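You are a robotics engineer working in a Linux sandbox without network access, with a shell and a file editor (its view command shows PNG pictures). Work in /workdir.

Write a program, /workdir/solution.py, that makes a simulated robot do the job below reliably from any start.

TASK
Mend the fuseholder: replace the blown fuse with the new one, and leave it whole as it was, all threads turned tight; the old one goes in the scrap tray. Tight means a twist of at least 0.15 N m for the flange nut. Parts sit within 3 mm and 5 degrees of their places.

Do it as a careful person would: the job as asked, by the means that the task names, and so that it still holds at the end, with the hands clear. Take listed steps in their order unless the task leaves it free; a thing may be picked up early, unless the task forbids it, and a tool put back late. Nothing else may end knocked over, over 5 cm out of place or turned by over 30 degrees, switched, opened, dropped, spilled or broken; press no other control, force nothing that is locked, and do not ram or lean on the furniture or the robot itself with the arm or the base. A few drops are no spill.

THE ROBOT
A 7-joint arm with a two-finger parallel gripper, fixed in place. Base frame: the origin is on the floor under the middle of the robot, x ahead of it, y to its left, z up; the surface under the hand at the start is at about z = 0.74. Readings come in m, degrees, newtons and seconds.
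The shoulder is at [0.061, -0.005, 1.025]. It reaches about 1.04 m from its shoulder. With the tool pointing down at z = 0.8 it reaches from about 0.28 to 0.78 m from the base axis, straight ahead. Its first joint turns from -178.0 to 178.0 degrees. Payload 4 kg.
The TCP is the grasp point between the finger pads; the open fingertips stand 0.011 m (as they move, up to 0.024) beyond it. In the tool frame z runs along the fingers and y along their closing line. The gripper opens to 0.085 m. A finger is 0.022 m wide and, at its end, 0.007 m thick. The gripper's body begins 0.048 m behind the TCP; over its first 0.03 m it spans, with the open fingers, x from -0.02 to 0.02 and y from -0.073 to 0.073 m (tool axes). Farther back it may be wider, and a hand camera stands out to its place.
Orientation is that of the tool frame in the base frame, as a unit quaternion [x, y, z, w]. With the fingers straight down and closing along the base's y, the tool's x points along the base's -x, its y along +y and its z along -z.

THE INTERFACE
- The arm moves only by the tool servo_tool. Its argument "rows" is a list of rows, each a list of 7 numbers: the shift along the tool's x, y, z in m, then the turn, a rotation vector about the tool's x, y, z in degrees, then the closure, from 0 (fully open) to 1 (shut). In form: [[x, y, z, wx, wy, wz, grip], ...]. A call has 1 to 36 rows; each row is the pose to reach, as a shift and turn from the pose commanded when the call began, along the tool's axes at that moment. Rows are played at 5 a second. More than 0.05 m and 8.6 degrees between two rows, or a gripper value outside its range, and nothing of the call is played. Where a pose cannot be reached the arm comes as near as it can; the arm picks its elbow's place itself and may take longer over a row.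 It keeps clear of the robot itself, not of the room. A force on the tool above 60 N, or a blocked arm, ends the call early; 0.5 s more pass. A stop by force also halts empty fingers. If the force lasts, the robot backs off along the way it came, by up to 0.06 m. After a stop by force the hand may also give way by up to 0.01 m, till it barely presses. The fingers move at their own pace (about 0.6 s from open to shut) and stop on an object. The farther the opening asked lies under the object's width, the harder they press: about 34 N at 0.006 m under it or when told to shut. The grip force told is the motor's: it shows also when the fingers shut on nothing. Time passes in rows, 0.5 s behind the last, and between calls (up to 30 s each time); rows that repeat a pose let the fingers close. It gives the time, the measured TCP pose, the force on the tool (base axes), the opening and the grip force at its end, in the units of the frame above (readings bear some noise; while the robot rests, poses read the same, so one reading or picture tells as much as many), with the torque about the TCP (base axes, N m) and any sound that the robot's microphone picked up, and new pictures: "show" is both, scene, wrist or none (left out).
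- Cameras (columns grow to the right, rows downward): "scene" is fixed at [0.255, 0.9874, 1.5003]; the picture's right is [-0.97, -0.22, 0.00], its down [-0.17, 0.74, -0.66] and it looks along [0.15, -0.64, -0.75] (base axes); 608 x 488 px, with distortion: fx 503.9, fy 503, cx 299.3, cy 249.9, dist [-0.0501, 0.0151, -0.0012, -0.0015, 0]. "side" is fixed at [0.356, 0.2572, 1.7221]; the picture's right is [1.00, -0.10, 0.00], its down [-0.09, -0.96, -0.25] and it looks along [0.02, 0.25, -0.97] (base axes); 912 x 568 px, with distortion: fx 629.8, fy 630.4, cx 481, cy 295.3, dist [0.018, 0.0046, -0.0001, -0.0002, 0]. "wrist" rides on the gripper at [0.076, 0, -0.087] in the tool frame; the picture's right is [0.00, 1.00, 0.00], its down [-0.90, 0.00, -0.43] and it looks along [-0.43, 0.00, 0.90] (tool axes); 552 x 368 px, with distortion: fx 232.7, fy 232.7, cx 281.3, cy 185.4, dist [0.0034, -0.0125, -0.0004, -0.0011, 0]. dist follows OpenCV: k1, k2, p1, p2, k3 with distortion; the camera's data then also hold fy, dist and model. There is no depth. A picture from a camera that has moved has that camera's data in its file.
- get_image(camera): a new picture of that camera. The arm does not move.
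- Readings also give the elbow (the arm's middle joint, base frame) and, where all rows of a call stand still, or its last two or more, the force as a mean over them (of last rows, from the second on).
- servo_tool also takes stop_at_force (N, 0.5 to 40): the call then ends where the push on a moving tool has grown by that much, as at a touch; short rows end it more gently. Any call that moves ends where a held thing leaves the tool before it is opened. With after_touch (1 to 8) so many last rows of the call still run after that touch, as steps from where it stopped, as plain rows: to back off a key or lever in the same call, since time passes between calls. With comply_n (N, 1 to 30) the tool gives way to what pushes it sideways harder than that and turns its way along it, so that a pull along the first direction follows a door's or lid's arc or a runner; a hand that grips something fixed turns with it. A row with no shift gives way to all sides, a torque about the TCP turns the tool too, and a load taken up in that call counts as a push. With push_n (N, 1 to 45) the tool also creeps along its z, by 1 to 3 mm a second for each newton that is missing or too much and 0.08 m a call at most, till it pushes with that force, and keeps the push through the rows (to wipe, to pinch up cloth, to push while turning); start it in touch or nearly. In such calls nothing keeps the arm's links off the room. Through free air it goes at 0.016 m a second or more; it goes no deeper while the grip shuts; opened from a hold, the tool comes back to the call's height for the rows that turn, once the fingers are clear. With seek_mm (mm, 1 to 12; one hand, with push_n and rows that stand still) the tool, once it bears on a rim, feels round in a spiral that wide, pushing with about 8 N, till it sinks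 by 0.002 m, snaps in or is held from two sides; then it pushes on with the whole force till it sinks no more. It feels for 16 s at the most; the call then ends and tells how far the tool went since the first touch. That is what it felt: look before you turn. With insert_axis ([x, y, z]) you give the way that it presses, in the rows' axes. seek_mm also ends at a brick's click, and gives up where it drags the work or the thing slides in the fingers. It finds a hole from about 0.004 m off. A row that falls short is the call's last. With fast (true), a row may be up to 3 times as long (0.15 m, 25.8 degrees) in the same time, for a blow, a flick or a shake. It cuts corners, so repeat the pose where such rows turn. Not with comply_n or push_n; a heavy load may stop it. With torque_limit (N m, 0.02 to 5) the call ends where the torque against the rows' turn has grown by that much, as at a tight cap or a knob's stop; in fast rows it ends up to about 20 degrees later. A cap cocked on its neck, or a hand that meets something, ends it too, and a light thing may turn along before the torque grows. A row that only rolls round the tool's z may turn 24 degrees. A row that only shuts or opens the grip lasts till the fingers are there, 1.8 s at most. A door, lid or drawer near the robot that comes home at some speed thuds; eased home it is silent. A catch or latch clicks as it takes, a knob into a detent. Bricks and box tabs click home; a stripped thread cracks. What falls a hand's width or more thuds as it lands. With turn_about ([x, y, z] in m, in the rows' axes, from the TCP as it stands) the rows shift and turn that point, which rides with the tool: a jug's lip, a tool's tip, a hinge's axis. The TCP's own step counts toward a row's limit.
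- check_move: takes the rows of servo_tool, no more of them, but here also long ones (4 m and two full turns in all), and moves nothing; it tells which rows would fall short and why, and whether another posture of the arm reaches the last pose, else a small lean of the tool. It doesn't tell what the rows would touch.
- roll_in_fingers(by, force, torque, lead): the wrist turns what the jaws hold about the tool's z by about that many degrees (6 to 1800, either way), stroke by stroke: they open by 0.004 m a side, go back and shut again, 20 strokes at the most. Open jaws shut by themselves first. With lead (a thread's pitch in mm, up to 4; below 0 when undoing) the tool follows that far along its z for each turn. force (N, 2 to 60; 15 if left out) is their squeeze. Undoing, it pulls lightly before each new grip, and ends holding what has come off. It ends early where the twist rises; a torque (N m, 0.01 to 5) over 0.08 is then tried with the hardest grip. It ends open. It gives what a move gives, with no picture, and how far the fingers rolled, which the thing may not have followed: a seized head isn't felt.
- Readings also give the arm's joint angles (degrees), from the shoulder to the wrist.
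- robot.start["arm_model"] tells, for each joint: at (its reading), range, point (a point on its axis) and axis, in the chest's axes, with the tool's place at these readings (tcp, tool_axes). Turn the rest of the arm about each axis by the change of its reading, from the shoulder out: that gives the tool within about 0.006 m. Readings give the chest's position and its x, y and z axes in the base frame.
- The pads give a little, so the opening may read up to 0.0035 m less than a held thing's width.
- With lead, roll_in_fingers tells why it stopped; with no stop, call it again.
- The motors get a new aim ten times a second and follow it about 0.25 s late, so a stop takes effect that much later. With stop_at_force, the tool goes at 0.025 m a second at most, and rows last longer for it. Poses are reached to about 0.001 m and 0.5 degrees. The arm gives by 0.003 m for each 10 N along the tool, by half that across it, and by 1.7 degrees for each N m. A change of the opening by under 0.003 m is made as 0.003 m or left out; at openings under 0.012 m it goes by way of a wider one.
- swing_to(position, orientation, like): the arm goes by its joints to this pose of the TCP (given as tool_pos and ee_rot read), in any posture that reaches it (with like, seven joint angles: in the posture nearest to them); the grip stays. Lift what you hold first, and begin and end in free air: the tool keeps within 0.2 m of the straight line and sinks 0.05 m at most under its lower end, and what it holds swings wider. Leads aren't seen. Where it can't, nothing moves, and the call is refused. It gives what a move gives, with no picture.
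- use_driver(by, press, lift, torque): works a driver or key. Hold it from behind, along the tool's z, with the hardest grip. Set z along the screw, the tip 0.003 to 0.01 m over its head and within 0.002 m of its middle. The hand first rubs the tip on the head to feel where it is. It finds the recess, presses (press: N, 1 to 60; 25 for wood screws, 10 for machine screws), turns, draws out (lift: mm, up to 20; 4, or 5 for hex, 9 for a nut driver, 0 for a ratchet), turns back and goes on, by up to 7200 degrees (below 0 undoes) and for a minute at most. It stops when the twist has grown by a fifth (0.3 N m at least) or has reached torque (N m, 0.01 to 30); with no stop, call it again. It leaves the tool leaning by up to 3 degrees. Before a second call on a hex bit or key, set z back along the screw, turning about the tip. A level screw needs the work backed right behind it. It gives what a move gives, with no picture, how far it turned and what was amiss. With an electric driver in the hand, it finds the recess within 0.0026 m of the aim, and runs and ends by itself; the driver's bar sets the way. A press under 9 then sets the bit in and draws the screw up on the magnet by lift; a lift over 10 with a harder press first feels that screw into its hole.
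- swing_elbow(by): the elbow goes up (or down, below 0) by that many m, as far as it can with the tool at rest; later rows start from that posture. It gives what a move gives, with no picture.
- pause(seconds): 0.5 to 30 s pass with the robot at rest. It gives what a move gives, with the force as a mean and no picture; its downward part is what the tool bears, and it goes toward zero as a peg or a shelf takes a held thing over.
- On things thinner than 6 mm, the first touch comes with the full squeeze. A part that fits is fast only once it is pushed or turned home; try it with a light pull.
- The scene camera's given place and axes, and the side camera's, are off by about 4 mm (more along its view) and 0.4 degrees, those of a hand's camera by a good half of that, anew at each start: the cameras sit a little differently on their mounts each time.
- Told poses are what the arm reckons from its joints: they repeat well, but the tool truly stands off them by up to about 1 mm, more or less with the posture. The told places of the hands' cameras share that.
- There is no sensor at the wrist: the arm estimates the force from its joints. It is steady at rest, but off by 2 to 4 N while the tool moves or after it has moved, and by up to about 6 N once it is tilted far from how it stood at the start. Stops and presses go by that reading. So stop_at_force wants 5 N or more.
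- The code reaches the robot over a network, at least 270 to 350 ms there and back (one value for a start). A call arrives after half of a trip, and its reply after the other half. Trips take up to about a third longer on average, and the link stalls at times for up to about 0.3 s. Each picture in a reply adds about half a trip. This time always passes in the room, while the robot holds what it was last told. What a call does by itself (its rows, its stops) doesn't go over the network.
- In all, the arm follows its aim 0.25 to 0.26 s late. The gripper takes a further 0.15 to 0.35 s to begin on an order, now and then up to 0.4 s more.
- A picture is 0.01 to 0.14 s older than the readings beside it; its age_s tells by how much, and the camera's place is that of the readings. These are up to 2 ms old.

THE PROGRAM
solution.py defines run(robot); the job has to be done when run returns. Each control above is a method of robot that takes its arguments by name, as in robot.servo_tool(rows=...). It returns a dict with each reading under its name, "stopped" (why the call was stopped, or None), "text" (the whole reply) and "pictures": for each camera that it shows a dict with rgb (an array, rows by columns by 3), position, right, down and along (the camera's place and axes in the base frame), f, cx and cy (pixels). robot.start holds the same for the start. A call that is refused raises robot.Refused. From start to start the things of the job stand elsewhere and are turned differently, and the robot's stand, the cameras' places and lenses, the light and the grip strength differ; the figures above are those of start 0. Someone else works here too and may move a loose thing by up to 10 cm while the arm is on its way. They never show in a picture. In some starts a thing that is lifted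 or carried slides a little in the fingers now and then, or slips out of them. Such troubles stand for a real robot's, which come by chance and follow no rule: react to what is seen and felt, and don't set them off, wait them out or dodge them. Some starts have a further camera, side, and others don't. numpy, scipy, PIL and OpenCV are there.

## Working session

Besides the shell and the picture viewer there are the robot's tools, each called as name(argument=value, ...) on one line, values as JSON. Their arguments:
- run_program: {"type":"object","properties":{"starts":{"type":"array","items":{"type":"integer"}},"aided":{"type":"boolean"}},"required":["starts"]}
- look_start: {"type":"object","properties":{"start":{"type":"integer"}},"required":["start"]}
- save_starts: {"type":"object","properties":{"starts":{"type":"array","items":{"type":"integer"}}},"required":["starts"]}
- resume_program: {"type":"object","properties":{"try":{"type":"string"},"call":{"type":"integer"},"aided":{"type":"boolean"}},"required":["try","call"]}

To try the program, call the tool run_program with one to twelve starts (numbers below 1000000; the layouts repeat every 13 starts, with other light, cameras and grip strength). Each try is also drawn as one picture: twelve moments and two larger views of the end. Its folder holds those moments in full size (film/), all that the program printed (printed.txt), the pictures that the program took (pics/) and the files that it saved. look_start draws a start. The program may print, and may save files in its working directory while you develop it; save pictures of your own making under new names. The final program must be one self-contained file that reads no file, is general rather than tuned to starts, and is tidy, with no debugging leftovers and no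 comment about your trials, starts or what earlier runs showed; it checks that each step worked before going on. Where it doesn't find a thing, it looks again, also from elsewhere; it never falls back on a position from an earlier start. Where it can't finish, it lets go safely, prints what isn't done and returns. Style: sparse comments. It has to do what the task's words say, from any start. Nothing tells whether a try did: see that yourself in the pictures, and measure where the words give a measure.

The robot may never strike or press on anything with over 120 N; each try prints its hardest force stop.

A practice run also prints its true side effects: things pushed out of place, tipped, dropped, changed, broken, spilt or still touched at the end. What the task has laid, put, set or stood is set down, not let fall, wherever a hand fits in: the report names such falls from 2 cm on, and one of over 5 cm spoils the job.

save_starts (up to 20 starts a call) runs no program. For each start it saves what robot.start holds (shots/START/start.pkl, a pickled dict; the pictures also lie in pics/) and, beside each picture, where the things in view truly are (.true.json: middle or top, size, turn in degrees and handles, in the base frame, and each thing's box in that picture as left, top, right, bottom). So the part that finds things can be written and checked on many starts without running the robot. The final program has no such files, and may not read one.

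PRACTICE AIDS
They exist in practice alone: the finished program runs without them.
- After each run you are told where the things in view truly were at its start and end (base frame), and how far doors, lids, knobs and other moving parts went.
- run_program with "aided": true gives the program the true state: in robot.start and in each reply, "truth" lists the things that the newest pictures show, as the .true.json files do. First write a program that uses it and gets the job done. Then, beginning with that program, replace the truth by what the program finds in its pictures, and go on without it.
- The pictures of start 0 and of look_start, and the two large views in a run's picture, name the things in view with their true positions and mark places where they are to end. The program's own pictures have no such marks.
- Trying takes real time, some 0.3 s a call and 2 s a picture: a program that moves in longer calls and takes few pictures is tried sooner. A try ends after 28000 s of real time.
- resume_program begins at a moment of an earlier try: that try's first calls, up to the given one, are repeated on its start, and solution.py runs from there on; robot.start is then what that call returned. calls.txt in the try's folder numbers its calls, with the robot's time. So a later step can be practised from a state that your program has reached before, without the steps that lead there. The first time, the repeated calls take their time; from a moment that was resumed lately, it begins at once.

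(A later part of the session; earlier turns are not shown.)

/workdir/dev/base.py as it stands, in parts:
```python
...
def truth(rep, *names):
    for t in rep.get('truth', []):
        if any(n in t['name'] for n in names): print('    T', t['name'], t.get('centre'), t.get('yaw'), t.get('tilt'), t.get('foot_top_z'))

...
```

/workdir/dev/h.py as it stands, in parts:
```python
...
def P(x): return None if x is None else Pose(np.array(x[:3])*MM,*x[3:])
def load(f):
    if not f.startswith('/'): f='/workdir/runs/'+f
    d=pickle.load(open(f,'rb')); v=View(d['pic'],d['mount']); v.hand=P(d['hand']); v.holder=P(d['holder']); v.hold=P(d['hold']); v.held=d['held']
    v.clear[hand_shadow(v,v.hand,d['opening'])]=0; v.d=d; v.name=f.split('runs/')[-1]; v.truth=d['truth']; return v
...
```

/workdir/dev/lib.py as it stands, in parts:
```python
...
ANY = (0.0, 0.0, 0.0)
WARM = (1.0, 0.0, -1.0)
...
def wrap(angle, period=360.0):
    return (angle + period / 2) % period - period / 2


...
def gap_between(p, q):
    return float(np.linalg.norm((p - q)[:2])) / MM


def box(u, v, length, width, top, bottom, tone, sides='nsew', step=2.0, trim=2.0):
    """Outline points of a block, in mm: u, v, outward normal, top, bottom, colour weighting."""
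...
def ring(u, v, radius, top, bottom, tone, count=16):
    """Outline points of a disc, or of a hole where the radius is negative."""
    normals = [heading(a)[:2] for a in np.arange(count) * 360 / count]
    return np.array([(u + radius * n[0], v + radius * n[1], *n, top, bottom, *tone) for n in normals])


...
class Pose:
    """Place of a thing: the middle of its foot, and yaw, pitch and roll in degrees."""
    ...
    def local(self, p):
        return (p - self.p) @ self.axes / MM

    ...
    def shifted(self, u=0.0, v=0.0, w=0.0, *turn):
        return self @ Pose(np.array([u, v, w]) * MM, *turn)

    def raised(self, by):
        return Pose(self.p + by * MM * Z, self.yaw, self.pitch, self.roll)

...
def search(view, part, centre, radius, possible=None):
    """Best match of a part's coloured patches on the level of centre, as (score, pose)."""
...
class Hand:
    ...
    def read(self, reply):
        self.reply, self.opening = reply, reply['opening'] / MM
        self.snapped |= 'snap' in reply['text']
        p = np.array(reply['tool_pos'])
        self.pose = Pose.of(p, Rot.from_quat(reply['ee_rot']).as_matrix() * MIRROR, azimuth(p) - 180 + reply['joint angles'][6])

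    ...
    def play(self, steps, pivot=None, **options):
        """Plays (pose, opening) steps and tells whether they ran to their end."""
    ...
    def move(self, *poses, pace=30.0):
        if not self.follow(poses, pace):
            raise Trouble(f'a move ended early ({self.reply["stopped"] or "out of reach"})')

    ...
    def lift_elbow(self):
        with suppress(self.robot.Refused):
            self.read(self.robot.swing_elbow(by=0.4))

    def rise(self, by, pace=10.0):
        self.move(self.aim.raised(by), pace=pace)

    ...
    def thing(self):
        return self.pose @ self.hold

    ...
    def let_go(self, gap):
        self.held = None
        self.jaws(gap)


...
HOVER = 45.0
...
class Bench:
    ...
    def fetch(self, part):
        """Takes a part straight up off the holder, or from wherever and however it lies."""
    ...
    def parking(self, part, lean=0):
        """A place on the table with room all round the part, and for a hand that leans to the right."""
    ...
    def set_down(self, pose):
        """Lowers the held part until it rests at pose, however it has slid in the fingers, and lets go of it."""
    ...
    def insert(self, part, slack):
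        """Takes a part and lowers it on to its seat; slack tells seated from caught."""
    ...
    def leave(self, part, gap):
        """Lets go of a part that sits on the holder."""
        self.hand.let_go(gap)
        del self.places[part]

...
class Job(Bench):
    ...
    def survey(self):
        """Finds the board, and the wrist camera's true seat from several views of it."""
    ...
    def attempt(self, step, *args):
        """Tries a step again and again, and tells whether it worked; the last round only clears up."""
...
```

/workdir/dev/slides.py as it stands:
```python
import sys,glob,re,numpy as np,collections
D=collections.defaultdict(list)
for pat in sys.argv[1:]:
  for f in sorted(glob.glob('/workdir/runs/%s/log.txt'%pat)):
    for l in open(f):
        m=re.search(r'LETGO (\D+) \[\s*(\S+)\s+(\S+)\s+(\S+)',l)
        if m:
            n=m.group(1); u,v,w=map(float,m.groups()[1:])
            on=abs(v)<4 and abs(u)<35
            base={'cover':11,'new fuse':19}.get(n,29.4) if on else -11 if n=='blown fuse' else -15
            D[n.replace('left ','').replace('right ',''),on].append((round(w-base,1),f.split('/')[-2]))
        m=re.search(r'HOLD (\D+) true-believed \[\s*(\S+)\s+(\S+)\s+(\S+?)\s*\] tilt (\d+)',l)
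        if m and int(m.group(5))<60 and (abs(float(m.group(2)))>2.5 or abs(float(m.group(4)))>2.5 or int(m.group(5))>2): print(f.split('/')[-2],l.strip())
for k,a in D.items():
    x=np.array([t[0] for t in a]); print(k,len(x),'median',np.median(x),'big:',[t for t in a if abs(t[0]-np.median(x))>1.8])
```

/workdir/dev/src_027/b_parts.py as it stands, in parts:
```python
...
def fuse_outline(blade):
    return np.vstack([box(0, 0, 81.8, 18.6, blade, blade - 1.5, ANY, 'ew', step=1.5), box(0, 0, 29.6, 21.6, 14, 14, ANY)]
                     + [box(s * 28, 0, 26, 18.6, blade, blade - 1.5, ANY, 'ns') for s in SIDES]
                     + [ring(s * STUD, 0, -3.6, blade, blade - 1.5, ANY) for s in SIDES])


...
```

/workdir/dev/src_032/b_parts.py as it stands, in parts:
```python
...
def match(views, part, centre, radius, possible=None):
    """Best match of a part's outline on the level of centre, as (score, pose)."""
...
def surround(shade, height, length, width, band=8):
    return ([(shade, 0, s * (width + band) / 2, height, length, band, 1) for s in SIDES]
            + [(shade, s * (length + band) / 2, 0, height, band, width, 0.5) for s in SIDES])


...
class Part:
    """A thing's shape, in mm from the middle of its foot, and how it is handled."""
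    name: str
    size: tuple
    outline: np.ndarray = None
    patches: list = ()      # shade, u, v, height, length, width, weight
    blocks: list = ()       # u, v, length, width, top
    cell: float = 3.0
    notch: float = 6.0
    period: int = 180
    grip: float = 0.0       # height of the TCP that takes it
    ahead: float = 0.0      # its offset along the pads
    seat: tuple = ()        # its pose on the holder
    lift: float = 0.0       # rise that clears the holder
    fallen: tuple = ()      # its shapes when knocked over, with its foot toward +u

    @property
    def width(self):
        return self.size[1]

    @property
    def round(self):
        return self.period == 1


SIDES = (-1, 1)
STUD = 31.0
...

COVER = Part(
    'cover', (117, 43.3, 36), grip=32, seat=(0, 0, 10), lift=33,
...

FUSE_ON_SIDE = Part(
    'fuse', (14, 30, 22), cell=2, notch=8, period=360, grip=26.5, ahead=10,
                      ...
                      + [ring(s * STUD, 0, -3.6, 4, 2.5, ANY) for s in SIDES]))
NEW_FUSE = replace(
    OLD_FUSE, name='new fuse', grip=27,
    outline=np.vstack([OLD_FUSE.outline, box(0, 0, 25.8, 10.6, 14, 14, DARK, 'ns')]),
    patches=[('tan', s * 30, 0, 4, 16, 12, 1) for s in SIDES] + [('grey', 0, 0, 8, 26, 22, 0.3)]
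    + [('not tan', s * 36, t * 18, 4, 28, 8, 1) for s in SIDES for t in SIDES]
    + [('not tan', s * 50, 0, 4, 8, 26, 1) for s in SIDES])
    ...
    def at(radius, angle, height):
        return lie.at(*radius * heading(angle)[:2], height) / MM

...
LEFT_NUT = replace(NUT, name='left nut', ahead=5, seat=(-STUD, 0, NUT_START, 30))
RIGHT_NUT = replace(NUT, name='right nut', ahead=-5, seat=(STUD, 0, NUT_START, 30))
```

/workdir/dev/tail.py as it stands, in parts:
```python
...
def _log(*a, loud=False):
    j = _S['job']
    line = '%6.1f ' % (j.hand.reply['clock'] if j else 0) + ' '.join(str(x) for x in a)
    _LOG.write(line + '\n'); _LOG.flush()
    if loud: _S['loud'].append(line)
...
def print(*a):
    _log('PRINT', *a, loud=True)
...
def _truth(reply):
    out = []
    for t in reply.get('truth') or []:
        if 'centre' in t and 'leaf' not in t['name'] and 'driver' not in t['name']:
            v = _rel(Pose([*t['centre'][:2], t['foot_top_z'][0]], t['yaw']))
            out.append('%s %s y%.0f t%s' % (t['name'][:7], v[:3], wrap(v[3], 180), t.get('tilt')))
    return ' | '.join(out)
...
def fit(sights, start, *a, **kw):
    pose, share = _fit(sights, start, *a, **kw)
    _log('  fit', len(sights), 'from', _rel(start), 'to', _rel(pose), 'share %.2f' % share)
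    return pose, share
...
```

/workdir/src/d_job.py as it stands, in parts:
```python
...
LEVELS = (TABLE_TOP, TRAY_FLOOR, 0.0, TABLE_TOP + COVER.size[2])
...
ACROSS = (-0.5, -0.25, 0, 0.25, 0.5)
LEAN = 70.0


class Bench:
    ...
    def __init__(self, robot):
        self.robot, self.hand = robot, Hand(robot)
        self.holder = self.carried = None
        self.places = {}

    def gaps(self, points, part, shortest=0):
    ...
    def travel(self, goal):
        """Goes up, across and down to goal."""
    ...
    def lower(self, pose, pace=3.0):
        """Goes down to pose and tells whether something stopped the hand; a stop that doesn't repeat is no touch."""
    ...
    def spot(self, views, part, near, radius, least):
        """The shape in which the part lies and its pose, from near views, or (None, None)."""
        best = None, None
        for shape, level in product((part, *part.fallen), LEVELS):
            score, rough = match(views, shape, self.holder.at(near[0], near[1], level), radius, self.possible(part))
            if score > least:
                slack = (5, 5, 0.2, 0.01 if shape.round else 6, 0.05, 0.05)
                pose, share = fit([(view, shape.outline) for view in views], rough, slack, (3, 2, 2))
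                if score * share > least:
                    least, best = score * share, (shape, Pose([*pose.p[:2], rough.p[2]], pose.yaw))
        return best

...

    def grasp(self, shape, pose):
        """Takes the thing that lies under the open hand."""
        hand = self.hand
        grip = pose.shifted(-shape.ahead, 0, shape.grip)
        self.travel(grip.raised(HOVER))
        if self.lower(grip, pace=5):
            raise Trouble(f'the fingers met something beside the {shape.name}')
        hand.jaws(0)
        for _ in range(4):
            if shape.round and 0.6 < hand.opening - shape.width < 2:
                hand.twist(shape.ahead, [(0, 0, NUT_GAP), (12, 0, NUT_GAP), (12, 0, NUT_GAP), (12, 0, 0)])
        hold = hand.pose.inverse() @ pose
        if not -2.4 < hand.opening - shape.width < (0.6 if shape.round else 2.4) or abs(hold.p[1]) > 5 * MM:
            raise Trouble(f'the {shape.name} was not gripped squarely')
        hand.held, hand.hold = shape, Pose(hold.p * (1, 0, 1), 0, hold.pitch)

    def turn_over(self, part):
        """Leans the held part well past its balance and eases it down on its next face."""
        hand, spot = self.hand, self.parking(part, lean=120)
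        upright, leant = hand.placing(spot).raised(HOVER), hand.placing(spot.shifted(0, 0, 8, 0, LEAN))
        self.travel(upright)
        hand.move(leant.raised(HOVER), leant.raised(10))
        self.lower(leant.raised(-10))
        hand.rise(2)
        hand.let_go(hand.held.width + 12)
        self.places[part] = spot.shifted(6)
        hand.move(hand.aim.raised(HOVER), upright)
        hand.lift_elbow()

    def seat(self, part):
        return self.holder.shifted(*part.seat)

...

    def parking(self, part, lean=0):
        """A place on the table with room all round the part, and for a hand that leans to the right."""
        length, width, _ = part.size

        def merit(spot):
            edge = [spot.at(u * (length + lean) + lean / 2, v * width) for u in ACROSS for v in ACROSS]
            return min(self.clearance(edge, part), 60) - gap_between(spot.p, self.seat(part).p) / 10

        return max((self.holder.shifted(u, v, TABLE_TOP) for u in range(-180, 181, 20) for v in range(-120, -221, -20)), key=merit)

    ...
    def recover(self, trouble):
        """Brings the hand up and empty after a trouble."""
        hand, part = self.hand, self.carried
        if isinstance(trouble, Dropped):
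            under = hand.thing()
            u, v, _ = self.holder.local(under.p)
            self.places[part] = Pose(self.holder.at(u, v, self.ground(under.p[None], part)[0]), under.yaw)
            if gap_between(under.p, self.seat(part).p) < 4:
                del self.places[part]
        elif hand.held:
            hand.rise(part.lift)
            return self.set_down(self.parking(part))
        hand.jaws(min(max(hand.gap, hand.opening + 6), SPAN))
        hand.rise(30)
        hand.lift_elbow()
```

```bash
cd /workdir && python - <<'E'
p='src/b_parts.py'; s=open(p).read()
old=s[s.index("FUSE_ON_SIDE = Part("):s.index("NEW_FUSE = replace(")]
new='''def fuse_outline(blades):
    """A fuse that lies flat, with the top of its blades at this height."""
    level = blades, blades - 1.5, ANY
    return np.vstack([box(0, 0, 81.8, 18.6, *level, 'ew', step=1.5), box(0, 0, 29.6, 21.6, 14, 14, ANY)]
                     + [box(s * 28, 0, 26, 18.6, *level, 'ns') for s in SIDES] + [ring(s * STUD, 0, -3.6, *level) for s in SIDES])


FUSE_ON_SIDE = Part(
    'fuse', (14, 30, 22), cell=2, notch=8, period=360, grip=26.5, ahead=10,
    outline=np.vstack([box(0, 0, 13.6, 29.6, 22, 22, ANY)] + [box(3.75, s * 28, 1.5, 26, 20.3, 20.3, ANY, 'ew') for s in SIDES]))
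FUSE_ON_BACK = Part('fuse', (82, 22.1, 14), fuse_outline(11.5), cell=2, notch=8, grip=28)
OLD_FUSE = Part(
    'blown fuse', (82, 22.1, 14), fuse_outline(4), cell=2, notch=8, grip=29, seat=(0, 0, 19), lift=22, fallen=(FUSE_ON_SIDE, FUSE_ON_BACK))
'''
s=s.replace(old,new); open(p,'w').write(s)
E
cat > dev/exp6.py <<'E'
_rec = Job.recover
def _rec2(self, t):
    self.hand.play([(self.hand.aim, self.hand.gap)], show='both'); _log('  TRUTH', _truth(self.hand.reply), loud=True); _rec(self, t)
Job.recover = _rec2
def _run(robot):
    job = Job(robot); hand = job.hand
    job.survey()
    def park(part):
        job.fetch(part); job.set_down(job.parking(part))
    def back(part, slack):
        job.insert(part, slack); job.leave(part, part.width + 13); hand.rise(HOVER)
    job.attempt(job.take_cover_off); job.attempt(job.take_nut_off, LEFT_NUT); job.attempt(job.take_nut_off, RIGHT_NUT); job.attempt(job.scrap_old_fuse)
    for k in range(12):
        if not (job.attempt(back, NEW_FUSE, 6) and job.attempt(park, NEW_FUSE)): return
    print('all done')
E
python dev/build.py dev/tail.py dev/exp6.py; cat dev/side1.py | head -30
```

```text
from spot1 import *
from collections import defaultdict
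def side_views():
    G=defaultdict(list)
    for f in sorted(glob.glob('/workdir/runs/02[38]_*/v*.pkl')):
        d=pickle.load(open(f,'rb'))
        if d['held'] or d['holder'] is None: continue
        for i,t in enumerate(d['truth'] or []):
            if t['name']=='flange nut' and 60<t['tilt']<150 and gap_between(np.array(t['centre']),P(d['hand']).p)<110: G[f[14:-9],tuple(np.round(t['centre'],3)),t['yaw']].append((f,i))
    return G
if __name__=='__main__':
    ims=[]
    for k,g in side_views().items():
        print(k,len(g),[f[-7:-4] for f,i in g][:12])
        if k[0][:3]=='023' or len(ims)>=40 or sum(k[0]==x for x in globals().setdefault('seen',[]))>1: continue
        seen.append(k[0])
        for f,i in (g+g*8)[:8]:
            v=load(f); t=v.truth[i]; c=v.project(np.array(t['centre'])); r=26
            im=cv2.resize(np.uint8(cv2.getRectSubPix(v.rgb*(.5+.5*v.clear[...,None]),(2*r,2*r),tuple(map(float,c)))),(200,200),interpolation=cv2.INTER_CUBIC)
            cv2.putText(im,f[-12:-4]+' %d'%t['tilt'],(5,15),0,.45,(255,0,255),1); ims.append(im)
    mont(ims,8)
```

run_program(starts=[101,104,105,108,122,129,132,140], aided=true)

```text
start 101: the program ran to its end; ended at 1101 s after 475 calls; force stops 0; side effects: none; picture: runs/035_start101/film.png
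truly, at the start (base frame, m): new fuse middle [0.286, 0.652, 0.747], turned -158.0 degrees; flange nut middle [0.484, 0.555, 0.784], turned -45.0 degrees; flange nut middle [0.527, 0.512, 0.784], turned -45.0 degrees; amber cover middle [0.506, 0.534, 0.783], turned -45.0 degrees; blown fuse middle [0.506, 0.534, 0.781], turned -45.0 degrees; scrap tray top [0.664, 0.33, 0.744], turned -33.0 degrees
truly, at the end (base frame, m): new fuse middle [0.251, 0.481, 0.747], turned 135.0 degrees; flange nut middle [0.308, 0.534, 0.745], turned -15.0 degrees; flange nut middle [0.504, 0.337, 0.745], turned -15.0 degrees; amber cover middle [0.407, 0.435, 0.758], turned -45.0 degrees; blown fuse middle [0.656, 0.325, 0.751], turned -48.0 degrees; scrap tray top [0.664, 0.329, 0.744], turned -33.0 degrees; scrap tray middle [0.664, 0.329, 0.751], turned -33.0 degrees
0 troubles, 0 seeks; all done

start 104: the program ran to its end; ended at 1036 s after 463 calls; force stops 0; side effects: none; picture: runs/035_start104/film.png
truly, at the start (base frame, m): new fuse middle [0.316, 0.624, 0.747], turned -154.0 degrees; flange nut middle [0.413, 0.485, 0.784], turned -45.0 degrees; flange nut middle [0.456, 0.442, 0.784], turned -45.0 degrees; amber cover middle [0.435, 0.463, 0.783], turned -45.0 degrees; blown fuse middle [0.435, 0.463, 0.781], turned -45.0 degrees; scrap tray top [0.588, 0.244, 0.744], turned -36.0 degrees
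truly, at the end (base frame, m): new fuse middle [0.18, 0.407, 0.747], turned 135.0 degrees; flange nut middle [0.237, 0.462, 0.745], turned -15.0 degrees; flange nut middle [0.434, 0.265, 0.745], turned -15.0 degrees; amber cover middle [0.337, 0.364, 0.758], turned -45.0 degrees; blown fuse middle [0.586, 0.246, 0.751], turned -36.0 degrees; scrap tray top [0.588, 0.244, 0.744], turned -36.0 degrees; scrap tray middle [0.588, 0.244, 0.751], turned -36.0 degrees
0 troubles, 0 seeks; all done

start 105: the program ran to its end; ended at 1061 s after 467 calls; force stops 0; side effects: none; picture: runs/035_start105/film.png
truly, at the start (base frame, m): new fuse middle [0.329, 0.654, 0.747], turned -35.0 degrees; flange nut middle [0.519, 0.449, 0.784], turned -45.0 degrees; flange nut middle [0.563, 0.406, 0.784], turned -45.0 degrees; amber cover middle [0.541, 0.428, 0.783], turned -45.0 degrees; blown fuse middle [0.541, 0.428, 0.781], turned -45.0 degrees; scrap tray top [0.67, 0.22, 0.744], turned -29.0 degrees; scrap tray middle [0.67, 0.22, 0.751], turned -29.0 degrees
truly, at the end (base frame, m): new fuse middle [0.511, 0.173, 0.747], turned -45.0 degrees; flange nut middle [0.342, 0.428, 0.745], turned -15.0 degrees; flange nut middle [0.542, 0.259, 0.745], turned -15.0 degrees; amber cover middle [0.442, 0.328, 0.758], turned -45.0 degrees; blown fuse middle [0.67, 0.22, 0.751], turned -29.0 degrees; scrap tray top [0.671, 0.22, 0.744], turned -29.0 degrees; scrap tray middle [0.671, 0.22, 0.751], turned -29.0 degrees; nut driver middle [0.767, 0.336, 0.807], turned -45.0 degrees
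0 troubles, 0 seeks; all done

start 108: the program ran to its end; ended at 1113 s after 464 calls; force stops 0; side effects: none; picture: runs/035_start108/film.png
truly, at the start (base frame, m): new fuse middle [0.29, 0.69, 0.747], turned -165.0 degrees; flange nut middle [0.519, 0.52, 0.784], turned -45.0 degrees; flange nut middle [0.563, 0.477, 0.784], turned -45.0 degrees; amber cover middle [0.541, 0.499, 0.783], turned -45.0 degrees; blown fuse middle [0.541, 0.499, 0.781], turned -45.0 degrees; scrap tray top [0.592, 0.3, 0.744], turned -11.0 degrees; scrap tray middle [0.592, 0.3, 0.751], turned -11.0 degrees
truly, at the end (base frame, m): new fuse middle [0.272, 0.457, 0.747], turned 135.0 degrees; flange nut middle [0.329, 0.513, 0.745], turned -15.0 degrees; flange nut middle [0.438, 0.288, 0.745], turned -15.0 degrees; amber cover middle [0.385, 0.32, 0.758], turned -76.0 degrees; blown fuse middle [0.593, 0.301, 0.751], turned -10.0 degrees; scrap tray top [0.593, 0.301, 0.744], turned -11.0 degrees; scrap tray middle [0.593, 0.301, 0.751], turned -11.0 degrees
0 troubles, 0 seeks; all done

start 122: the program ran to its end; ended at 1038 s after 464 calls; force stops 0; side effects: none; picture: runs/035_start122/film.png
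truly, at the start (base frame, m): new fuse middle [0.55, 0.341, 0.747], turned 136.0 degrees; flange nut middle [0.585, 0.1, 0.784], turned -90.0 degrees; flange nut middle [0.585, 0.039, 0.784], turned -90.0 degrees; amber cover middle [0.585, 0.07, 0.783], turned -90.0 degrees; blown fuse middle [0.585, 0.07, 0.781], turned -90.0 degrees; scrap tray top [0.458, -0.119, 0.744], turned -65.0 degrees; scrap tray middle [0.458, -0.119, 0.751], turned -65.0 degrees; nut driver middle [0.68, -0.155, 0.807], turned -90.0 degrees
truly, at the end (base frame, m): new fuse middle [0.366, 0.232, 0.747], turned 90.0 degrees; flange nut middle [0.446, 0.23, 0.745], turned -60.0 degrees; flange nut middle [0.364, -0.008, 0.745], turned -60.0 degrees; amber cover middle [0.446, 0.09, 0.758], turned -90.0 degrees; blown fuse middle [0.459, -0.119, 0.751], turned -66.0 degrees; scrap tray top [0.458, -0.119, 0.744], turned -65.0 degrees; scrap tray middle [0.458, -0.119, 0.751], turned -65.0 degrees
0 troubles, 0 seeks; all done

start 129: the program ran to its end; ended at 1053 s after 440 calls; force stops 0; side effects: none; picture: runs/035_start129/film.png
truly, at the start (base frame, m): new fuse middle [0.46, 0.289, 0.747], turned -93.0 degrees; flange nut middle [0.59, 0.449, 0.784], turned -45.0 degrees; flange nut middle [0.633, 0.406, 0.784], turned -45.0 degrees; amber cover middle [0.612, 0.428, 0.783], turned -45.0 degrees; blown fuse middle [0.612, 0.428, 0.781], turned -45.0 degrees; scrap tray top [0.688, 0.163, 0.744], turned -37.0 degrees
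truly, at the end (base frame, m): new fuse middle [0.44, 0.287, 0.747], turned -45.0 degrees; flange nut middle [0.541, 0.3, 0.745], turned -15.0 degrees; flange nut middle [0.54, 0.216, 0.745], turned -15.0 degrees; amber cover middle [0.399, 0.441, 0.758], turned -45.0 degrees; blown fuse middle [0.686, 0.165, 0.751], turned -36.0 degrees; scrap tray top [0.689, 0.163, 0.744], turned -37.0 degrees; scrap tray middle [0.689, 0.163, 0.751], turned -37.0 degrees; nut driver middle [0.838, 0.336, 0.807], turned -45.0 degrees
0 troubles, 0 seeks; all done

start 132: the program ran to its end; ended at 1093 s after 464 calls; force stops 0; side effects: none; picture: runs/035_start132/film.png
truly, at the start (base frame, m): new fuse middle [0.315, 0.581, 0.747], turned -103.0 degrees; flange nut middle [0.555, 0.485, 0.784], turned -45.0 degrees; flange nut middle [0.598, 0.441, 0.784], turned -45.0 degrees; amber cover middle [0.576, 0.463, 0.783], turned -45.0 degrees; blown fuse middle [0.576, 0.463, 0.781], turned -45.0 degrees; scrap tray top [0.685, 0.251, 0.744], turned -35.0 degrees
truly, at the end (base frame, m): new fuse middle [0.322, 0.408, 0.747], turned -45.0 degrees; flange nut middle [0.379, 0.464, 0.745], turned -16.0 degrees; flange nut middle [0.521, 0.237, 0.745], turned -15.0 degrees; amber cover middle [0.478, 0.364, 0.758], turned -45.0 degrees; blown fuse middle [0.682, 0.253, 0.751], turned -36.0 degrees; scrap tray top [0.685, 0.251, 0.744], turned -35.0 degrees; scrap tray middle [0.685, 0.251, 0.751], turned -35.0 degrees
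0 troubles, 0 seeks; all done

start 140: the program ran to its end; ended at 1068 s after 465 calls; force stops 0; side effects: none; picture: runs/035_start140/film.png
truly, at the start (base frame, m): new fuse middle [0.286, 0.652, 0.747], turned -158.0 degrees; flange nut middle [0.484, 0.555, 0.784], turned -45.0 degrees; flange nut middle [0.527, 0.512, 0.784], turned -45.0 degrees; amber cover middle [0.506, 0.534, 0.783], turned -45.0 degrees; blown fuse middle [0.506, 0.534, 0.781], turned -45.0 degrees; scrap tray top [0.664, 0.33, 0.744], turned -33.0 degrees
truly, at the end (base frame, m): new fuse middle [0.251, 0.478, 0.747], turned 135.0 degrees; flange nut middle [0.309, 0.534, 0.745], turned -15.0 degrees; flange nut middle [0.49, 0.322, 0.745], turned -15.0 degrees; amber cover middle [0.407, 0.435, 0.758], turned -45.0 degrees; blown fuse middle [0.658, 0.325, 0.751], turned -33.0 degrees; scrap tray top [0.664, 0.33, 0.744], turned -33.0 degrees; scrap tray middle [0.664, 0.33, 0.751], turned -33.0 degrees
0 troubles, 0 seeks; all done
```

```bash
cd /workdir; python dev/slides.py '035*' | cut -c1-500; for s in 108; do grep "LOOK" runs/035_start$s/log.txt | sed -e 's/  */ /g' | awk '{print $1,$3}' | head -0; grep LOOK runs/035_start$s/log.txt | grep -o "^ *[0-9.]* \|amber c[^|]*" | paste - - | sed -e 's/  */ /g' | awk '{k=$4" "$5" "$NF" "$(NF-1); if(k!=p)print; p=k}' | head -20; done; grep -h "< spot" runs/035*/log.txt | awk '{print $4}' | sort | uniq -c
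```

```text
035_start101 593.0   HOLD new fuse true-believed [-0.5 -0.2 -2.8] tilt 1
035_start104 903.2   HOLD new fuse true-believed [-0.8 -0.7 -3.8] tilt 1
035_start108 812.0   HOLD new fuse true-believed [-0.7  0.6 -3.5] tilt 2
035_start132 850.5   HOLD new fuse true-believed [-0.5 -0.2 -2.6] tilt 0
035_start140 682.5   HOLD new fuse true-believed [-0.7 -0.3 -5.3] tilt 3
('cover', False) 8 median -0.15000000000000002 big: []
('nut', False) 16 median -0.95 big: [(1.7, '035_start108')]
('blown fuse', False) 8 median 0.05 big: []
('new fuse', True) 96 median 0.2 big: [(2.3, '035_start101'), (2.8, '035_start101'), (2.8, '035_start108'), (2.9, '035_start108'), (2.5, '035_start108'), (3.5, '035_start129'), (4.3, '035_start132'), (3.6, '035_start132'), (4.6, '035_start132'), (2.8, '035_start132'), (4.5, '035_start132'), (4.2, '035_start132'), (4.1, '035_start132'), (2.4, '035_start132'), (3.2, '035_start132'), (3.2, '035_start132'), (2.1, '035_start140')]
('new fuse', False) 96 median 0.0 big: [(6.3, '035_start101'), (2.8, '035_start101'), (1.9, '035_start101'), (3.2, '035_start101'), (2.9, '035_start101'), (2.6, '035_start104'), (2.7, '035_start104'), (2.9, '035_start108'), (3.3, '035_start108'), (1.9, '035_start122'), (2.5, '035_start122'), (2.3, '035_start122'), (3.3, '035_start122'), (2.2, '035_start122'), (3.0, '035_start132'), (2.3, '035_start132'), (1.9, '035_start140')]
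 7.5 	amber c [-0.2 -3.1 10. ] y-1 t0 
 12.1 	amber c [-1.2 0.7 11. ] y-0 t0 
 16.8 	amber c [-0.3 0.5 10.7] y-0 t0 
 24.5 	amber c [-0.2 0.5 10.5] y-0 t0 
 65.5 	amber c [ -19.6 -139.9 -14.6] y0 t0 
 434.3 	amber c [ 16.3 -236.1 -14.6] y-31 t0 
     97 NEW_FUSE
     25 TRAY
```

```bash
cd /workdir && grep -n "LETGO new fuse" runs/035_start132/log.txt | sed -n 1,9p | sed -e 's/  */ /g' | cut -c1-80; awk '$1>510 && $1<540' runs/035_start132/log.txt | grep -v "^ *[0-9.]* [<>] " | sed -e 's/  */ /g; s/| flange.*//' | cut -c1-150
```

```text
273: 492.9 LETGO new fuse [-0.3 0.3 23.3 0.1 -0. 0.1]
290: 516.0 LETGO new fuse [-139.7 -219.4 -15.3 -0.2 0.1 0.1]
334: 545.6 LETGO new fuse [-0.7 0.2 22.6 0.1 0.3 0. ]
351: 568.1 LETGO new fuse [-139.6 -219.8 -15.2 -0.1 -0.3 0.2]
394: 597.4 LETGO new fuse [-0.6 0. 23.6 0. 0.2 -0.1]
411: 619.6 LETGO new fuse [-139.2 -220.7 -14.8 0.2 0.1 -0. ]
453: 650.0 LETGO new fuse [-0.5 0.3 21.8 0.2 0.3 -0. ]
470: 672.4 LETGO new fuse [-141.2 -219.3 -14.8 -0.3 -0. -0.3]
513: 701.7 LETGO new fuse [-1.1 0.5 23.5 0.1 0.4 0.2]
 510.7 #162 20 [] at [-131.1 -207.4 23.9 -0.2 -0.3 0.1] err [ 0.8 -0.2 -0.2] F [-0.3 2.5 1.4] Mz -0.12 op 22.0 gf 40.3 el 1.31 J 39/48/-27/54 
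 511.9 #163 2 [] at [-139.2 -220. 29.5 -0.2 -0.4 0. ] err [ 0.2 -0.2 -0.6] F [0.8 1.6 0.2] Mz -0.11 op 22.0 gf 40.8 el 1.32 J 40/46/-28/53 
 514.6 #164 11 ['stop_at_force'] at [-139.2 -219.8 11.8 -0.2 -0.3 -0. ] err [ 0.4 -0.1 11.7] F [-1.6 2.2 1.1] Mz -0.08 op 22.0 gf 40.9 el 1.31 J 41/48
 516.0 #165 4 ['stop_at_force'] at [-139.2 -219.5 11.8 -0.2 -0.2 0.1] err [ 0.6 0.1 11.7] F [ 0.2 1.7 -0.2] Mz -0.08 op 22.0 gf 41.2 el 1.31 J 41/48/-
 516.0 LETGO new fuse [-139.7 -219.4 -15.3 -0.2 0.1 0.1]
 517.4 #166 1 [] at [-139.2 -219.5 11.9 -0.2 -0.3 0.1] err [0. 0. 0.1] F [ 0.2 1.9 -0.8] Mz -0.08 op 34.9 gf 0.0 el 1.31 J 41/48/-26/52 
 519.3 #167 5 [] at [-139.5 -219.3 56.5 -0.2 -0.3 0.1] err [-0.1 0.3 -0.3] F [-0.8 1.6 -0.3] Mz -0.14 op 34.9 gf 0.0 el 1.33 J 39/44/-29/54 
 520.3 #168 1 [] at [-139.4 -220.1 56.7 -0.2 -0.3 0.1] err [-0.6 -0.3 -0.1] F [-0.5 2. 0.4] Mz -0.12 op 34.9 gf 0.1 el 1.33 J 39/44/-29/54 
 521.3 #169 1 [] at [-140.4 -219.3 56.7 0.3 -0.3 0.1] err [ 0.1 0.8 -0.3] F [-0.1 2.3 0.9] Mz -0.09 op 34.9 gf 0.1 el 1.33 J 39/44/-29/54 
 522.4 #170 1 ['show'] at [-140.3 -219.5 56.6 0.3 -0.3 0.1] err [ 0.1 0.6 -0.4] F [-0.1 2.4 1.1] Mz -0.09 op 34.9 gf 0.1 el 1.33 J 39/44/-29/54 
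 522.4 LOOK 13 new fus [-140.7 -219.5 -14.9] y0 t0 
 522.4 fit 1 from [-140.7 -219.3 -15. 181.2 0. 0. ] to [-139.9 -219.4 -15. 179.4 0. -0. ] share 0.77
 522.4 fit 1 from [-144.2 -224.3 -15. 269.2 0. 0. ] to [-144.6 -224. -15. 269.4 0. -0. ] share 0.42
 522.4 fit 1 from [-142.1 -219.3 -15. 181.2 0. 0. ] to [-141.2 -219.5 -15.1 179.7 -0. -0. ] share 0.59
 524.9 #171 1 [] at [-139.8 -219.8 57.2 -0.8 -0.1 -0.5] err [-0.3 -0.4 0.2] F [-0.8 2. 1.6] Mz -0.07 op 34.9 gf 0.1 el 1.33 J 39/44/-29/54 
 527.7 #172 10 ['stop_at_force'] at [-139.5 -220. 11.9 -0.7 -0.1 -0.5] err [-0.2 -0.7 -0.1] F [0.6 0.4 1. ] Mz -0.09 op 34.9 gf 0.1 el 1.31 J 40/48/-2
 529.3 #173 1 [] at [-139.5 -219.8 12.4 -0.7 -0.1 -0.5] err [-0.1 -0.6 0.4] F [0.6 0.5 1.3] Mz -0.08 op 22.0 gf 41.3 el 1.31 J 40/48/-27/52 
 531.0 #174 4 [] at [-140.2 -219.5 27.3 -0.7 -0.1 -0.5] err [-0.3 0.1 0.3] F [-1.3 2. -0.6] Mz -0.02 op 22.0 gf 41.4 el 1.32 J 40/47/-28/53 
 532.0 #175 1 ['show'] at [-139.9 -220. 26.9 -0.7 -0.1 -0.5] err [-0.5 -0.4 -0.1] F [-0.9 2.8 -0.3] Mz 0.05 op 22.0 gf 40.9 el 1.32 J 40/47/-28/53 
 532.0 LOOK 14 new fus [-141.4 -220.2 0.1] y-1 t0 
 532.0 HOLD new fuse true-believed [-1.1 -0.1 0.6] tilt 0
 532.0 fit 1 from [-140.3 -220.2 -0.5 -0.7 -0. -0.5] to [-140.5 -219.9 0.7 -0.9 0.4 -0.5] share 0.64
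 537.0 #176 20 [] at [ -8. -13.4 78.6 -0.2 -0.1 0. ] err [-1.2 -0.4 0.2] F [ 0.1 2.8 -0.5] Mz -0.07 op 22.0 gf 40.9 el 1.20 J 34/66/-29/82 
 538.3 #177 2 [] at [ 0.4 0.5 69.5 -0.2 -0.1 0. ] err [0.3 0.3 1.1] F [-1.2 1.8 1.2] Mz -0.11 op 22.0 gf 41.0 el 1.18 J 35/69/-28/84 
 539.3 #178 1 ['show'] at [ 0.5 0.2 69.6 -0.2 -0.1 0. ] err [0.2 0. 1.2] F [-0.9 1.7 1.1] Mz -0.11 op 22.0 gf 40.6 el 1.18 J 35/69/-28/84 
 539.3 LOOK 15 new fus [-0.1 0.2 42.1] y0 t0 
 539.3 HOLD new fuse true-believed [-0.3 0.1 -0.1] tilt 0
 539.3 fit 1 from [ 0.2 0.2 42.2 -0.2 -0. 0. ] to [-0.6 0.4 44.7 -0.3 1.8 0. ] share 0.69
```

```bash
cd /workdir && awk '$1>539 && $1<552' runs/035_start132/log.txt | grep -v "^ *[0-9.]* [<>] " | sed -e 's/  */ /g; s/| flange.*//' | cut -c1-170; cat > dev/holds.py <<'E'
import sys,glob,re,numpy as np,collections
D=collections.defaultdict(list)
for pat in sys.argv[1:]:
  for f in sorted(glob.glob('/workdir/runs/%s/log.txt'%pat)):
    L=open(f).read().split('\n')
    for i,l in enumerate(L):
        m=re.search(r'HOLD (\D+) true-believed \[\s*(\S+)\s+(\S+)\s+(\S+?)\s*\] tilt (\d+)',l)
        n=m and re.search(r'fit 1 from \[(.*?)\] to \[(.*?)\] share (\S+)',L[i+1])
        if n and m.group(1) in('cover','new fuse') and int(m.group(5))<60:
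            a,b=(np.array(x.split(),float) for x in n.groups()[:2]); d=b-a; y=np.radians(a[3])
            du=d[0]*np.cos(y)+d[1]*np.sin(y); t=np.array(m.groups()[1:4],float)
            D[m.group(1),abs(a[1])<10].append((t[0],t[2],du-t[0],d[2]-t[2],d[4],float(n.group(3))))
np.set_printoptions(precision=2,suppress=True)
for k,a in D.items():
    a=np.array(a); print(k,len(a),'true u,w | fit err u,w | pitch share\n  mean',a.mean(0),'\n  sd',a.std(0),'\n  min',a.min(0),'\n  max',a.max(0))
E
python dev/holds.py '032*' '034*' '035*'
```

```text
 539.3 #178 1 ['show'] at [ 0.5 0.2 69.6 -0.2 -0.1 0. ] err [0.2 0. 1.2] F [-0.9 1.7 1.1] Mz -0.11 op 22.0 gf 40.6 el 1.18 J 35/69/-28/84 
 539.3 LOOK 15 new fus [-0.1 0.2 42.1] y0 t0 
 539.3 HOLD new fuse true-believed [-0.3 0.1 -0.1] tilt 0
 539.3 fit 1 from [ 0.2 0.2 42.2 -0.2 -0. 0. ] to [-0.6 0.4 44.7 -0.3 1.8 0. ] share 0.69
 540.5 #179 1 [] at [ 0.9 -1.4 63.6 0.3 -1.7 -0. ] err [-0.4 -1.3 -0.3] F [ 0.1 4.4 -0.1] Mz -0.04 op 22.0 gf 40.9 el 1.18 J 36/69/-28/84 
 543.9 #180 15 ['stop_at_force'] at [-0.2 -0.3 47.5 0.3 -1.6 0. ] err [-0.3 0.3 11.6] F [-0.1 1.5 1.4] Mz -0.12 op 22.0 gf 41.4 el 1.17 J 36/70/-28/83 stopped in row 12: 
 545.6 #181 6 ['stop_at_force'] at [-0.3 -0. 47.5 0.3 -1.6 0. ] err [-0.2 0.5 11.6] F [-0.7 1.5 2.2] Mz -0.13 op 22.0 gf 41.1 el 1.17 J 36/70/-27/83 stopped in row 5: F; 
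 545.6 LETGO new fuse [-0.7 0.2 22.6 0.1 0.3 0. ]
 547.0 #182 1 [] at [ 0.3 -0.6 46.2 0.3 -1.8 0.4] err [ 0. -0.8 -1.3] F [-0.7 0.4 0.8] Mz -0.18 op 34.9 gf 0.0 el 1.18 J 35/69/-27/83 
 548.9 #183 5 [] at [-0.5 -0.5 92. 0.3 -1.7 0.4] err [-0.5 -0.2 -0.5] F [-0.6 4.8 0.2] Mz -0.09 op 34.9 gf 0.0 el 1.19 J 36/67/-28/84 
 550.4 #184 1 [] at [ 0. -0.6 91.8 0.3 -1.8 0.5] err [-0.2 -0.6 -0.7] F [-0.6 5. 0.1] Mz -0.09 op 37.4 gf 0.0 el 1.19 J 36/67/-28/84 
 551.5 #185 1 [] at [ 0.7 -0.7 91.4 -0.1 -0.2 0.3] err [-0. -1. 0.4] F [0. 2.5 1.6] Mz -0.06 op 37.4 gf 0.1 el 1.19 J 35/67/-28/84 
('new fuse', np.False_) 107 true u,w | fit err u,w | pitch share
  mean [-0.77  0.04  0.78  0.16  0.46  0.76] 
  sd [0.52 0.55 0.62 0.72 0.6  0.06] 
  min [-1.8  -2.8  -1.69 -1.5  -0.8   0.58] 
  max [0.7  1.2  2.94 2.9  2.9  0.85]
('new fuse', np.True_) 112 true u,w | fit err u,w | pitch share
  mean [-0.72 -0.29  0.44  0.87  0.83  0.75] 
  sd [0.54 1.09 0.51 0.74 0.7  0.05] 
  min [-2.3  -5.3  -0.8  -0.9  -1.3   0.67] 
  max [1.2  1.6  1.6  3.   2.5  0.85]
('cover', np.False_) 76 true u,w | fit err u,w | pitch share
  mean [ 0.33  0.14 -0.13 -0.08 -0.33  0.92] 
  sd [0.38 0.5  0.33 0.42 0.09 0.04] 
  min [-0.7 -0.9 -0.8 -1.  -0.7  0.8] 
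  max [ 1.4   1.7   0.8   0.8  -0.1   0.98]
('cover', np.True_) 77 true u,w | fit err u,w | pitch share
  mean [ 0.4  -0.06  1.13 -1.01 -0.71  0.66] 
  sd [0.4  1.21 0.66 0.5  0.51 0.06] 
  min [-0.4  -5.8  -0.9  -2.2  -2.8   0.53] 
  max [ 1.2  5.7  2.4 -0.1  0.1  0.8]
```

```bash
cd /workdir && cat > dev/tries.py <<'E'
import sys,glob,re,collections
D=collections.defaultdict(collections.Counter)
for pat in sys.argv[1:]:
  for f in sorted(glob.glob('/workdir/runs/%s/log.txt'%pat)):
    n=None
    for l in open(f):
        m=re.search(r'> insert (\S+)',l)
        if m: name=m.group(1)[-3:]; n=None
        if '< fetch' in l: n=0
        if '> check_hold' in l and n is not None: n+=1
        if '< insert' in l: D[name][n]+=1
        if 'did not go on' in l and 'PRINT' in l: D[name]['fail']+=1
for k,c in D.items(): print(k,dict(c))
E
python dev/tries.py '027*' '032*' '034*' '035*'
```

```text
USE {1: 116, 2: 2, 3: 2}
NUT {1: 46, 2: 2}
VER {1: 87, 2: 1}
```

```bash
cd /workdir && cp -r src dev/src_035 && python - <<'E'
p='src/b_parts.py'; s=open(p).read()
s=s.replace("""    fallen: tuple = ()      # its shapes when knocked over, with its foot toward +u
""","""    fallen: tuple = ()      # its shapes when knocked over
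    tilt: float = 0.0       # the hand's pitch when it takes such a shape to turn it over
    lean: tuple = (0, 70)   # the hand's yaw, pitch and roll when it lets go again
""")
old=s[s.index("COVER = Part("):s.index("def fuse_outline")]
new='''
def cover_outline(width, top, notch):
    """The cover's upper edges, with the middle of each end at the height of notch."""
    outline = np.vstack([box(0, 0, 116.5, width, top, top, WARM, sides, step) for sides, step in (('ns', 3), ('ew', 1.5))])
    outline[np.abs(outline[:, 1]) < 6, 4:6] = notch
    return outline


COVER_ON_SIDE = Part('cover', (117, 36, 43), cover_outline(35.5, 43, 43), grip=52, lean=(90, 0, 55))
COVER_ON_BACK = Part('cover', (117, 43.3, 36), cover_outline(42.6, 36, 18), grip=42, tilt=-45, lean=(0, 80))
COVER = Part(
    'cover', (117, 43.3, 36), cover_outline(42.6, 36, 36), grip=32, seat=(0, 0, 10), lift=33, fallen=(COVER_ON_SIDE, COVER_ON_BACK),
    patches=[('tan', 0, 0, 36, 110, 36, 2)] + surround('not tan', 36, 125, 50))


'''
s=s.replace(old,new)
s=s.replace("fuse_outline(11.5), cell=2, notch=8, grip=28)","fuse_outline(11.5), cell=2, notch=8, grip=28, tilt=-45)")
open(p,'w').write(s)
p='src/d_job.py'; s=open(p).read()
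s=s.replace("LEAN = 70.0\n","")
s=s.replace("        self.places = {}\n","        self.places, self.upset = {}, set()\n")
s=s.replace("product((part, *part.fallen), LEVELS):","product((part, *part.fallen) if part in self.upset else [part], LEVELS):")
s=s.replace("""    def grasp(self, shape, pose):
        \"\"\"Takes the thing that lies under the open hand.\"\"\"
        hand = self.hand
        grip = pose.shifted(-shape.ahead, 0, shape.grip)
""","""    def grasp(self, shape, pose, tilt=0.0):
        \"\"\"Takes the thing that lies under the open hand.\"\"\"
        hand = self.hand
        grip = pose.shifted(-shape.ahead, 0, shape.grip, 0, tilt)
""")
old=s[s.index("        hand, spot = self.hand, self.parking(part, lean=120)"):s.index("    def seat(self, part)")]
new='''        hand, shape, spot = self.hand, self.hand.held, self.parking(part, elbow_room=260)
        if shape.tilt:
            self.set_down(spot)
            self.grasp(shape, spot, shape.tilt)
        upright = spot.raised(100)
        self.travel(upright)
        hand.move(upright.shifted(0, 0, 0, *shape.lean))
        self.lower(hand.aim.raised(-100), pace=6)
        hand.rise(2)
        self.places[part] = Pose([*hand.thing().p[:2], spot.p[2]], hand.aim.yaw)
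        hand.let_go(shape.width + 12)
        hand.move(hand.aim.shifted(w=0.7 * part.size[0]), pace=6)
        hand.move(hand.aim.raised(HOVER), upright)
        hand.lift_elbow()

'''
s=s.replace(old,new)
s=s.replace('''    def parking(self, part, lean=0):
        """A place on the table with room all round the part, and for a hand that leans to the right."""''','''    def parking(self, part, elbow_room=0):
        """A place on the table with room all round the part, and more to its sides for a leaning hand."""''')
s=s.replace("spot.at(u * (length + lean) + lean / 2, v * width)","spot.at(u * (length + elbow_room), v * width)")
s=s.replace("""        hand, part = self.hand, self.carried
        if isinstance(trouble, Dropped):""","""        hand, part = self.hand, self.carried
        self.upset.add(part)
        if isinstance(trouble, Dropped):""")
open(p,'w').write(s)
E
python dev/build.py; cd dev; cat spot1.py | head -30; cat > cov1.py <<'E'
from spot1 import *
def one(a):
    f,i=a; v=load(f); t=v.truth[i]; tp=np.array(t['centre']); part=COVER if 'amber' in t['name'] else NEW_FUSE if 'new' in t['name'] else OLD_FUSE; out=[]
    for shape in (part,*part.fallen):
        s,p=match([v],shape,Pose([*tp[:2],v.holder.at(w=v.holder.local(np.array([*tp[:2],t['foot_top_z'][0]]))[2].round())[2]]).p,.03)
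        pose,share=fit([(v,shape.outline)],p,(5,5,.2,6,.05,.05),(3,2,2)); out.append(s*share)
    return part.name,t['tilt'],f[14:-4],np.array(out)
if __name__=='__main__':
    A=[]
    for f in sorted(glob.glob('/workdir/runs/0[23]*/v*.pkl')):
        if f[14:17] not in('024','028','032','033'): continue
        d=pickle.load(open(f,'rb'))
        if d['held'] or d['holder'] is None: continue
        for i,t in enumerate(d['truth'] or []):
            if t['name'] in('amber cover','new fuse','blown fuse') and 'centre' in t and gap_between(np.array(t['centre']),P(d['hand']).p)<16 and d['hand'][2]<850 and t['foot_top_z'][0]<.757 and abs(wrap(t['yaw']-d['hand'][3],180))<15: A.append((f,i))
    R=Pool(2).map(one,A)
    import collections; G=collections.defaultdict(list)
    for n,t,f,o in R: G[n,int(round(t/45)*45)].append((f,o))
    for k,g in sorted(G.items()):
        o=np.array([x[1] for x in g]); j={0:0,90:1,180:2}.get(k[1],0); m=o[:,j]-np.delete(o,j,1).max(1)
        print(k,len(g),'mean',o.mean(0),'min',o.min(0),'margin',np.sort(m)[:6],g[int(np.argmin(m))][0])
E
time python cov1.py
```

```text
from h import *
from multiprocessing import Pool
import time
NAMES={'flange nut':LEFT_NUT,'new fuse':NEW_FUSE,'amber cover':COVER,'scrap tray':TRAY,'blown fuse':OLD_FUSE}
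def bench(v,skip):
    b=Bench.__new__(Bench); b.holder=v.holder; b.places={BOARD:v.holder}
    for t in v.truth:
        if t is skip or 'centre' not in t: continue
        p=Pose([*t['centre'][:2],t['foot_top_z'][0]],t['yaw'])
        if t['name'] in NAMES and t['tilt']<10 and t['foot_top_z'][0]<.76:
            part=NAMES[t['name']]; b.places[RIGHT_NUT if part is LEFT_NUT else part]=p
    return b
def cases(pat):
    out=[]
    for f in sorted(glob.glob('/workdir/runs/%s/v*.pkl'%pat)):
        d=pickle.load(open(f,'rb'))
        if d['holder'] is None or int(f[-7:-4])<7: continue
        hand=P(d['hand'])
        for i,t in enumerate(d['truth'] or []):
            if t['name'] in NAMES and 'centre' in t and t['foot_top_z'][0]<.78 and gap_between(np.array(t['centre']),hand.p)<15 and hand.p[2]<.88 and (not d['held'] or t['name']=='scrap tray'):
                if abs(P(d['holder']).local(np.array(t['centre']))[1])<15 and abs(P(d['holder']).local(np.array(t['centre']))[0])<50: continue
                out.append((f,i))
    return out
def one(c):
    f,i=c; v=load(f); t=v.truth[i]; b=bench(v,t); part=NAMES[t['name']]; tp=np.array(t['centre'])
    near=v.holder.local(tp)[:2]+(8,-5); t0=time.process_time()
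    hits=[]
    for k,shape in enumerate((part,*part.fallen)):
        for level in LEVELS:
            sc,rough=match([v], shape, b.holder.at(near[0], near[1], level), .03, b.possible(part))
('blown fuse', 0) 27 mean [0.53 0.21 0.32] min [0.46 0.09 0.24] margin [0.17 0.17 0.17 0.18 0.18 0.18] 028_start120/v010
('cover', 0) 31 mean [0.82 0.26 0.65] min [0.66 0.09 0.6 ] margin [0.06 0.08 0.1  0.16 0.18 0.18] 024_start110/v013
('cover', 90) 12 mean [0.15 0.67 0.15] min [0.08 0.56 0.1 ] margin [0.32 0.44 0.45 0.46 0.5  0.51] 033_start141/v034
('cover', 180) 14 mean [0.54 0.27 0.62] min [0.41 0.23 0.56] margin [0.01 0.03 0.04 0.04 0.04 0.04] 028_start116/v014
('new fuse', 0) 46 mean [0.7  0.27 0.42] min [0.55 0.16 0.3 ] margin [0.19 0.19 0.23 0.24 0.24 0.24] 033_start139/v013
('new fuse', 90) 1 mean [0.05 0.5  0.15] min [0.05 0.5  0.15] margin [0.35] 024_start103/v011
('new fuse', 180) 4 mean [0.29 0.27 0.71] min [0.25 0.25 0.59] margin [0.3  0.41 0.45 0.49] 028_start121/v018
real	1m2.582s
user	2m0.351s
sys	0m0.678s
```

```bash
cd /workdir/dev && cat > cov2.py <<'E'
from spot1 import *
def mk(notch,half):
    o=cover_outline(42.6,36,36); o[np.abs(o[:,1])<half,4:6]=notch; return replace(COVER_ON_BACK,outline=o)
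C=[(n,h) for n in (12,14,16,18,20) for h in (6,8)]
def one(a):
    f,i=a; v=load(f); t=v.truth[i]; tp=np.array(t['centre']); out=[]
    for shape in [COVER]+[mk(*c) for c in C]:
        s,p=match([v],shape,np.array([*tp[:2],v.holder.at(w=-15)[2]]),.004)
        pose,share=fit([(v,shape.outline)],p,(5,5,.2,6,.05,.05),(3,2,2)); out.append(s*share)
    return t['tilt']>90,np.array(out)
if __name__=='__main__':
    A=[]
    for f in sorted(glob.glob('/workdir/runs/0[23]*/v*.pkl')):
        if f[14:17] not in('024','028','032','033'): continue
        d=pickle.load(open(f,'rb'))
        if d['held'] or d['holder'] is None: continue
        for i,t in enumerate(d['truth'] or []):
            if t['name']=='amber cover' and abs(t['tilt']-90)>80 and gap_between(np.array(t['centre']),P(d['hand']).p)<16 and d['hand'][2]<850 and t['foot_top_z'][0]<.745 and abs(wrap(t['yaw']-d['hand'][3],180))<15: A.append((f,i))
    R=Pool(2).map(one,A); print(C)
    for inv in (0,1):
        o=np.array([x for k,x in R if k==inv]); m=(o[:,1:]-o[:,:1])*(1 if inv else -1); print(inv,len(o),'mean',m.mean(0),'\n    min',m.min(0))
E
python cov2.py
```

```text
[(12, 6), (12, 8), (14, 6), (14, 8), (16, 6), (16, 8), (18, 6), (18, 8), (20, 6), (20, 8)]
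0 31 mean [0.16 0.19 0.16 0.2  0.17 0.21 0.17 0.21 0.17 0.21] 
    min [0.05 0.06 0.05 0.06 0.06 0.07 0.06 0.07 0.06 0.07]
1 14 mean [0.1  0.11 0.11 0.12 0.14 0.17 0.07 0.08 0.06 0.06] 
    min [0.04 0.06 0.06 0.06 0.09 0.12 0.01 0.02 0.02 0.02]
```

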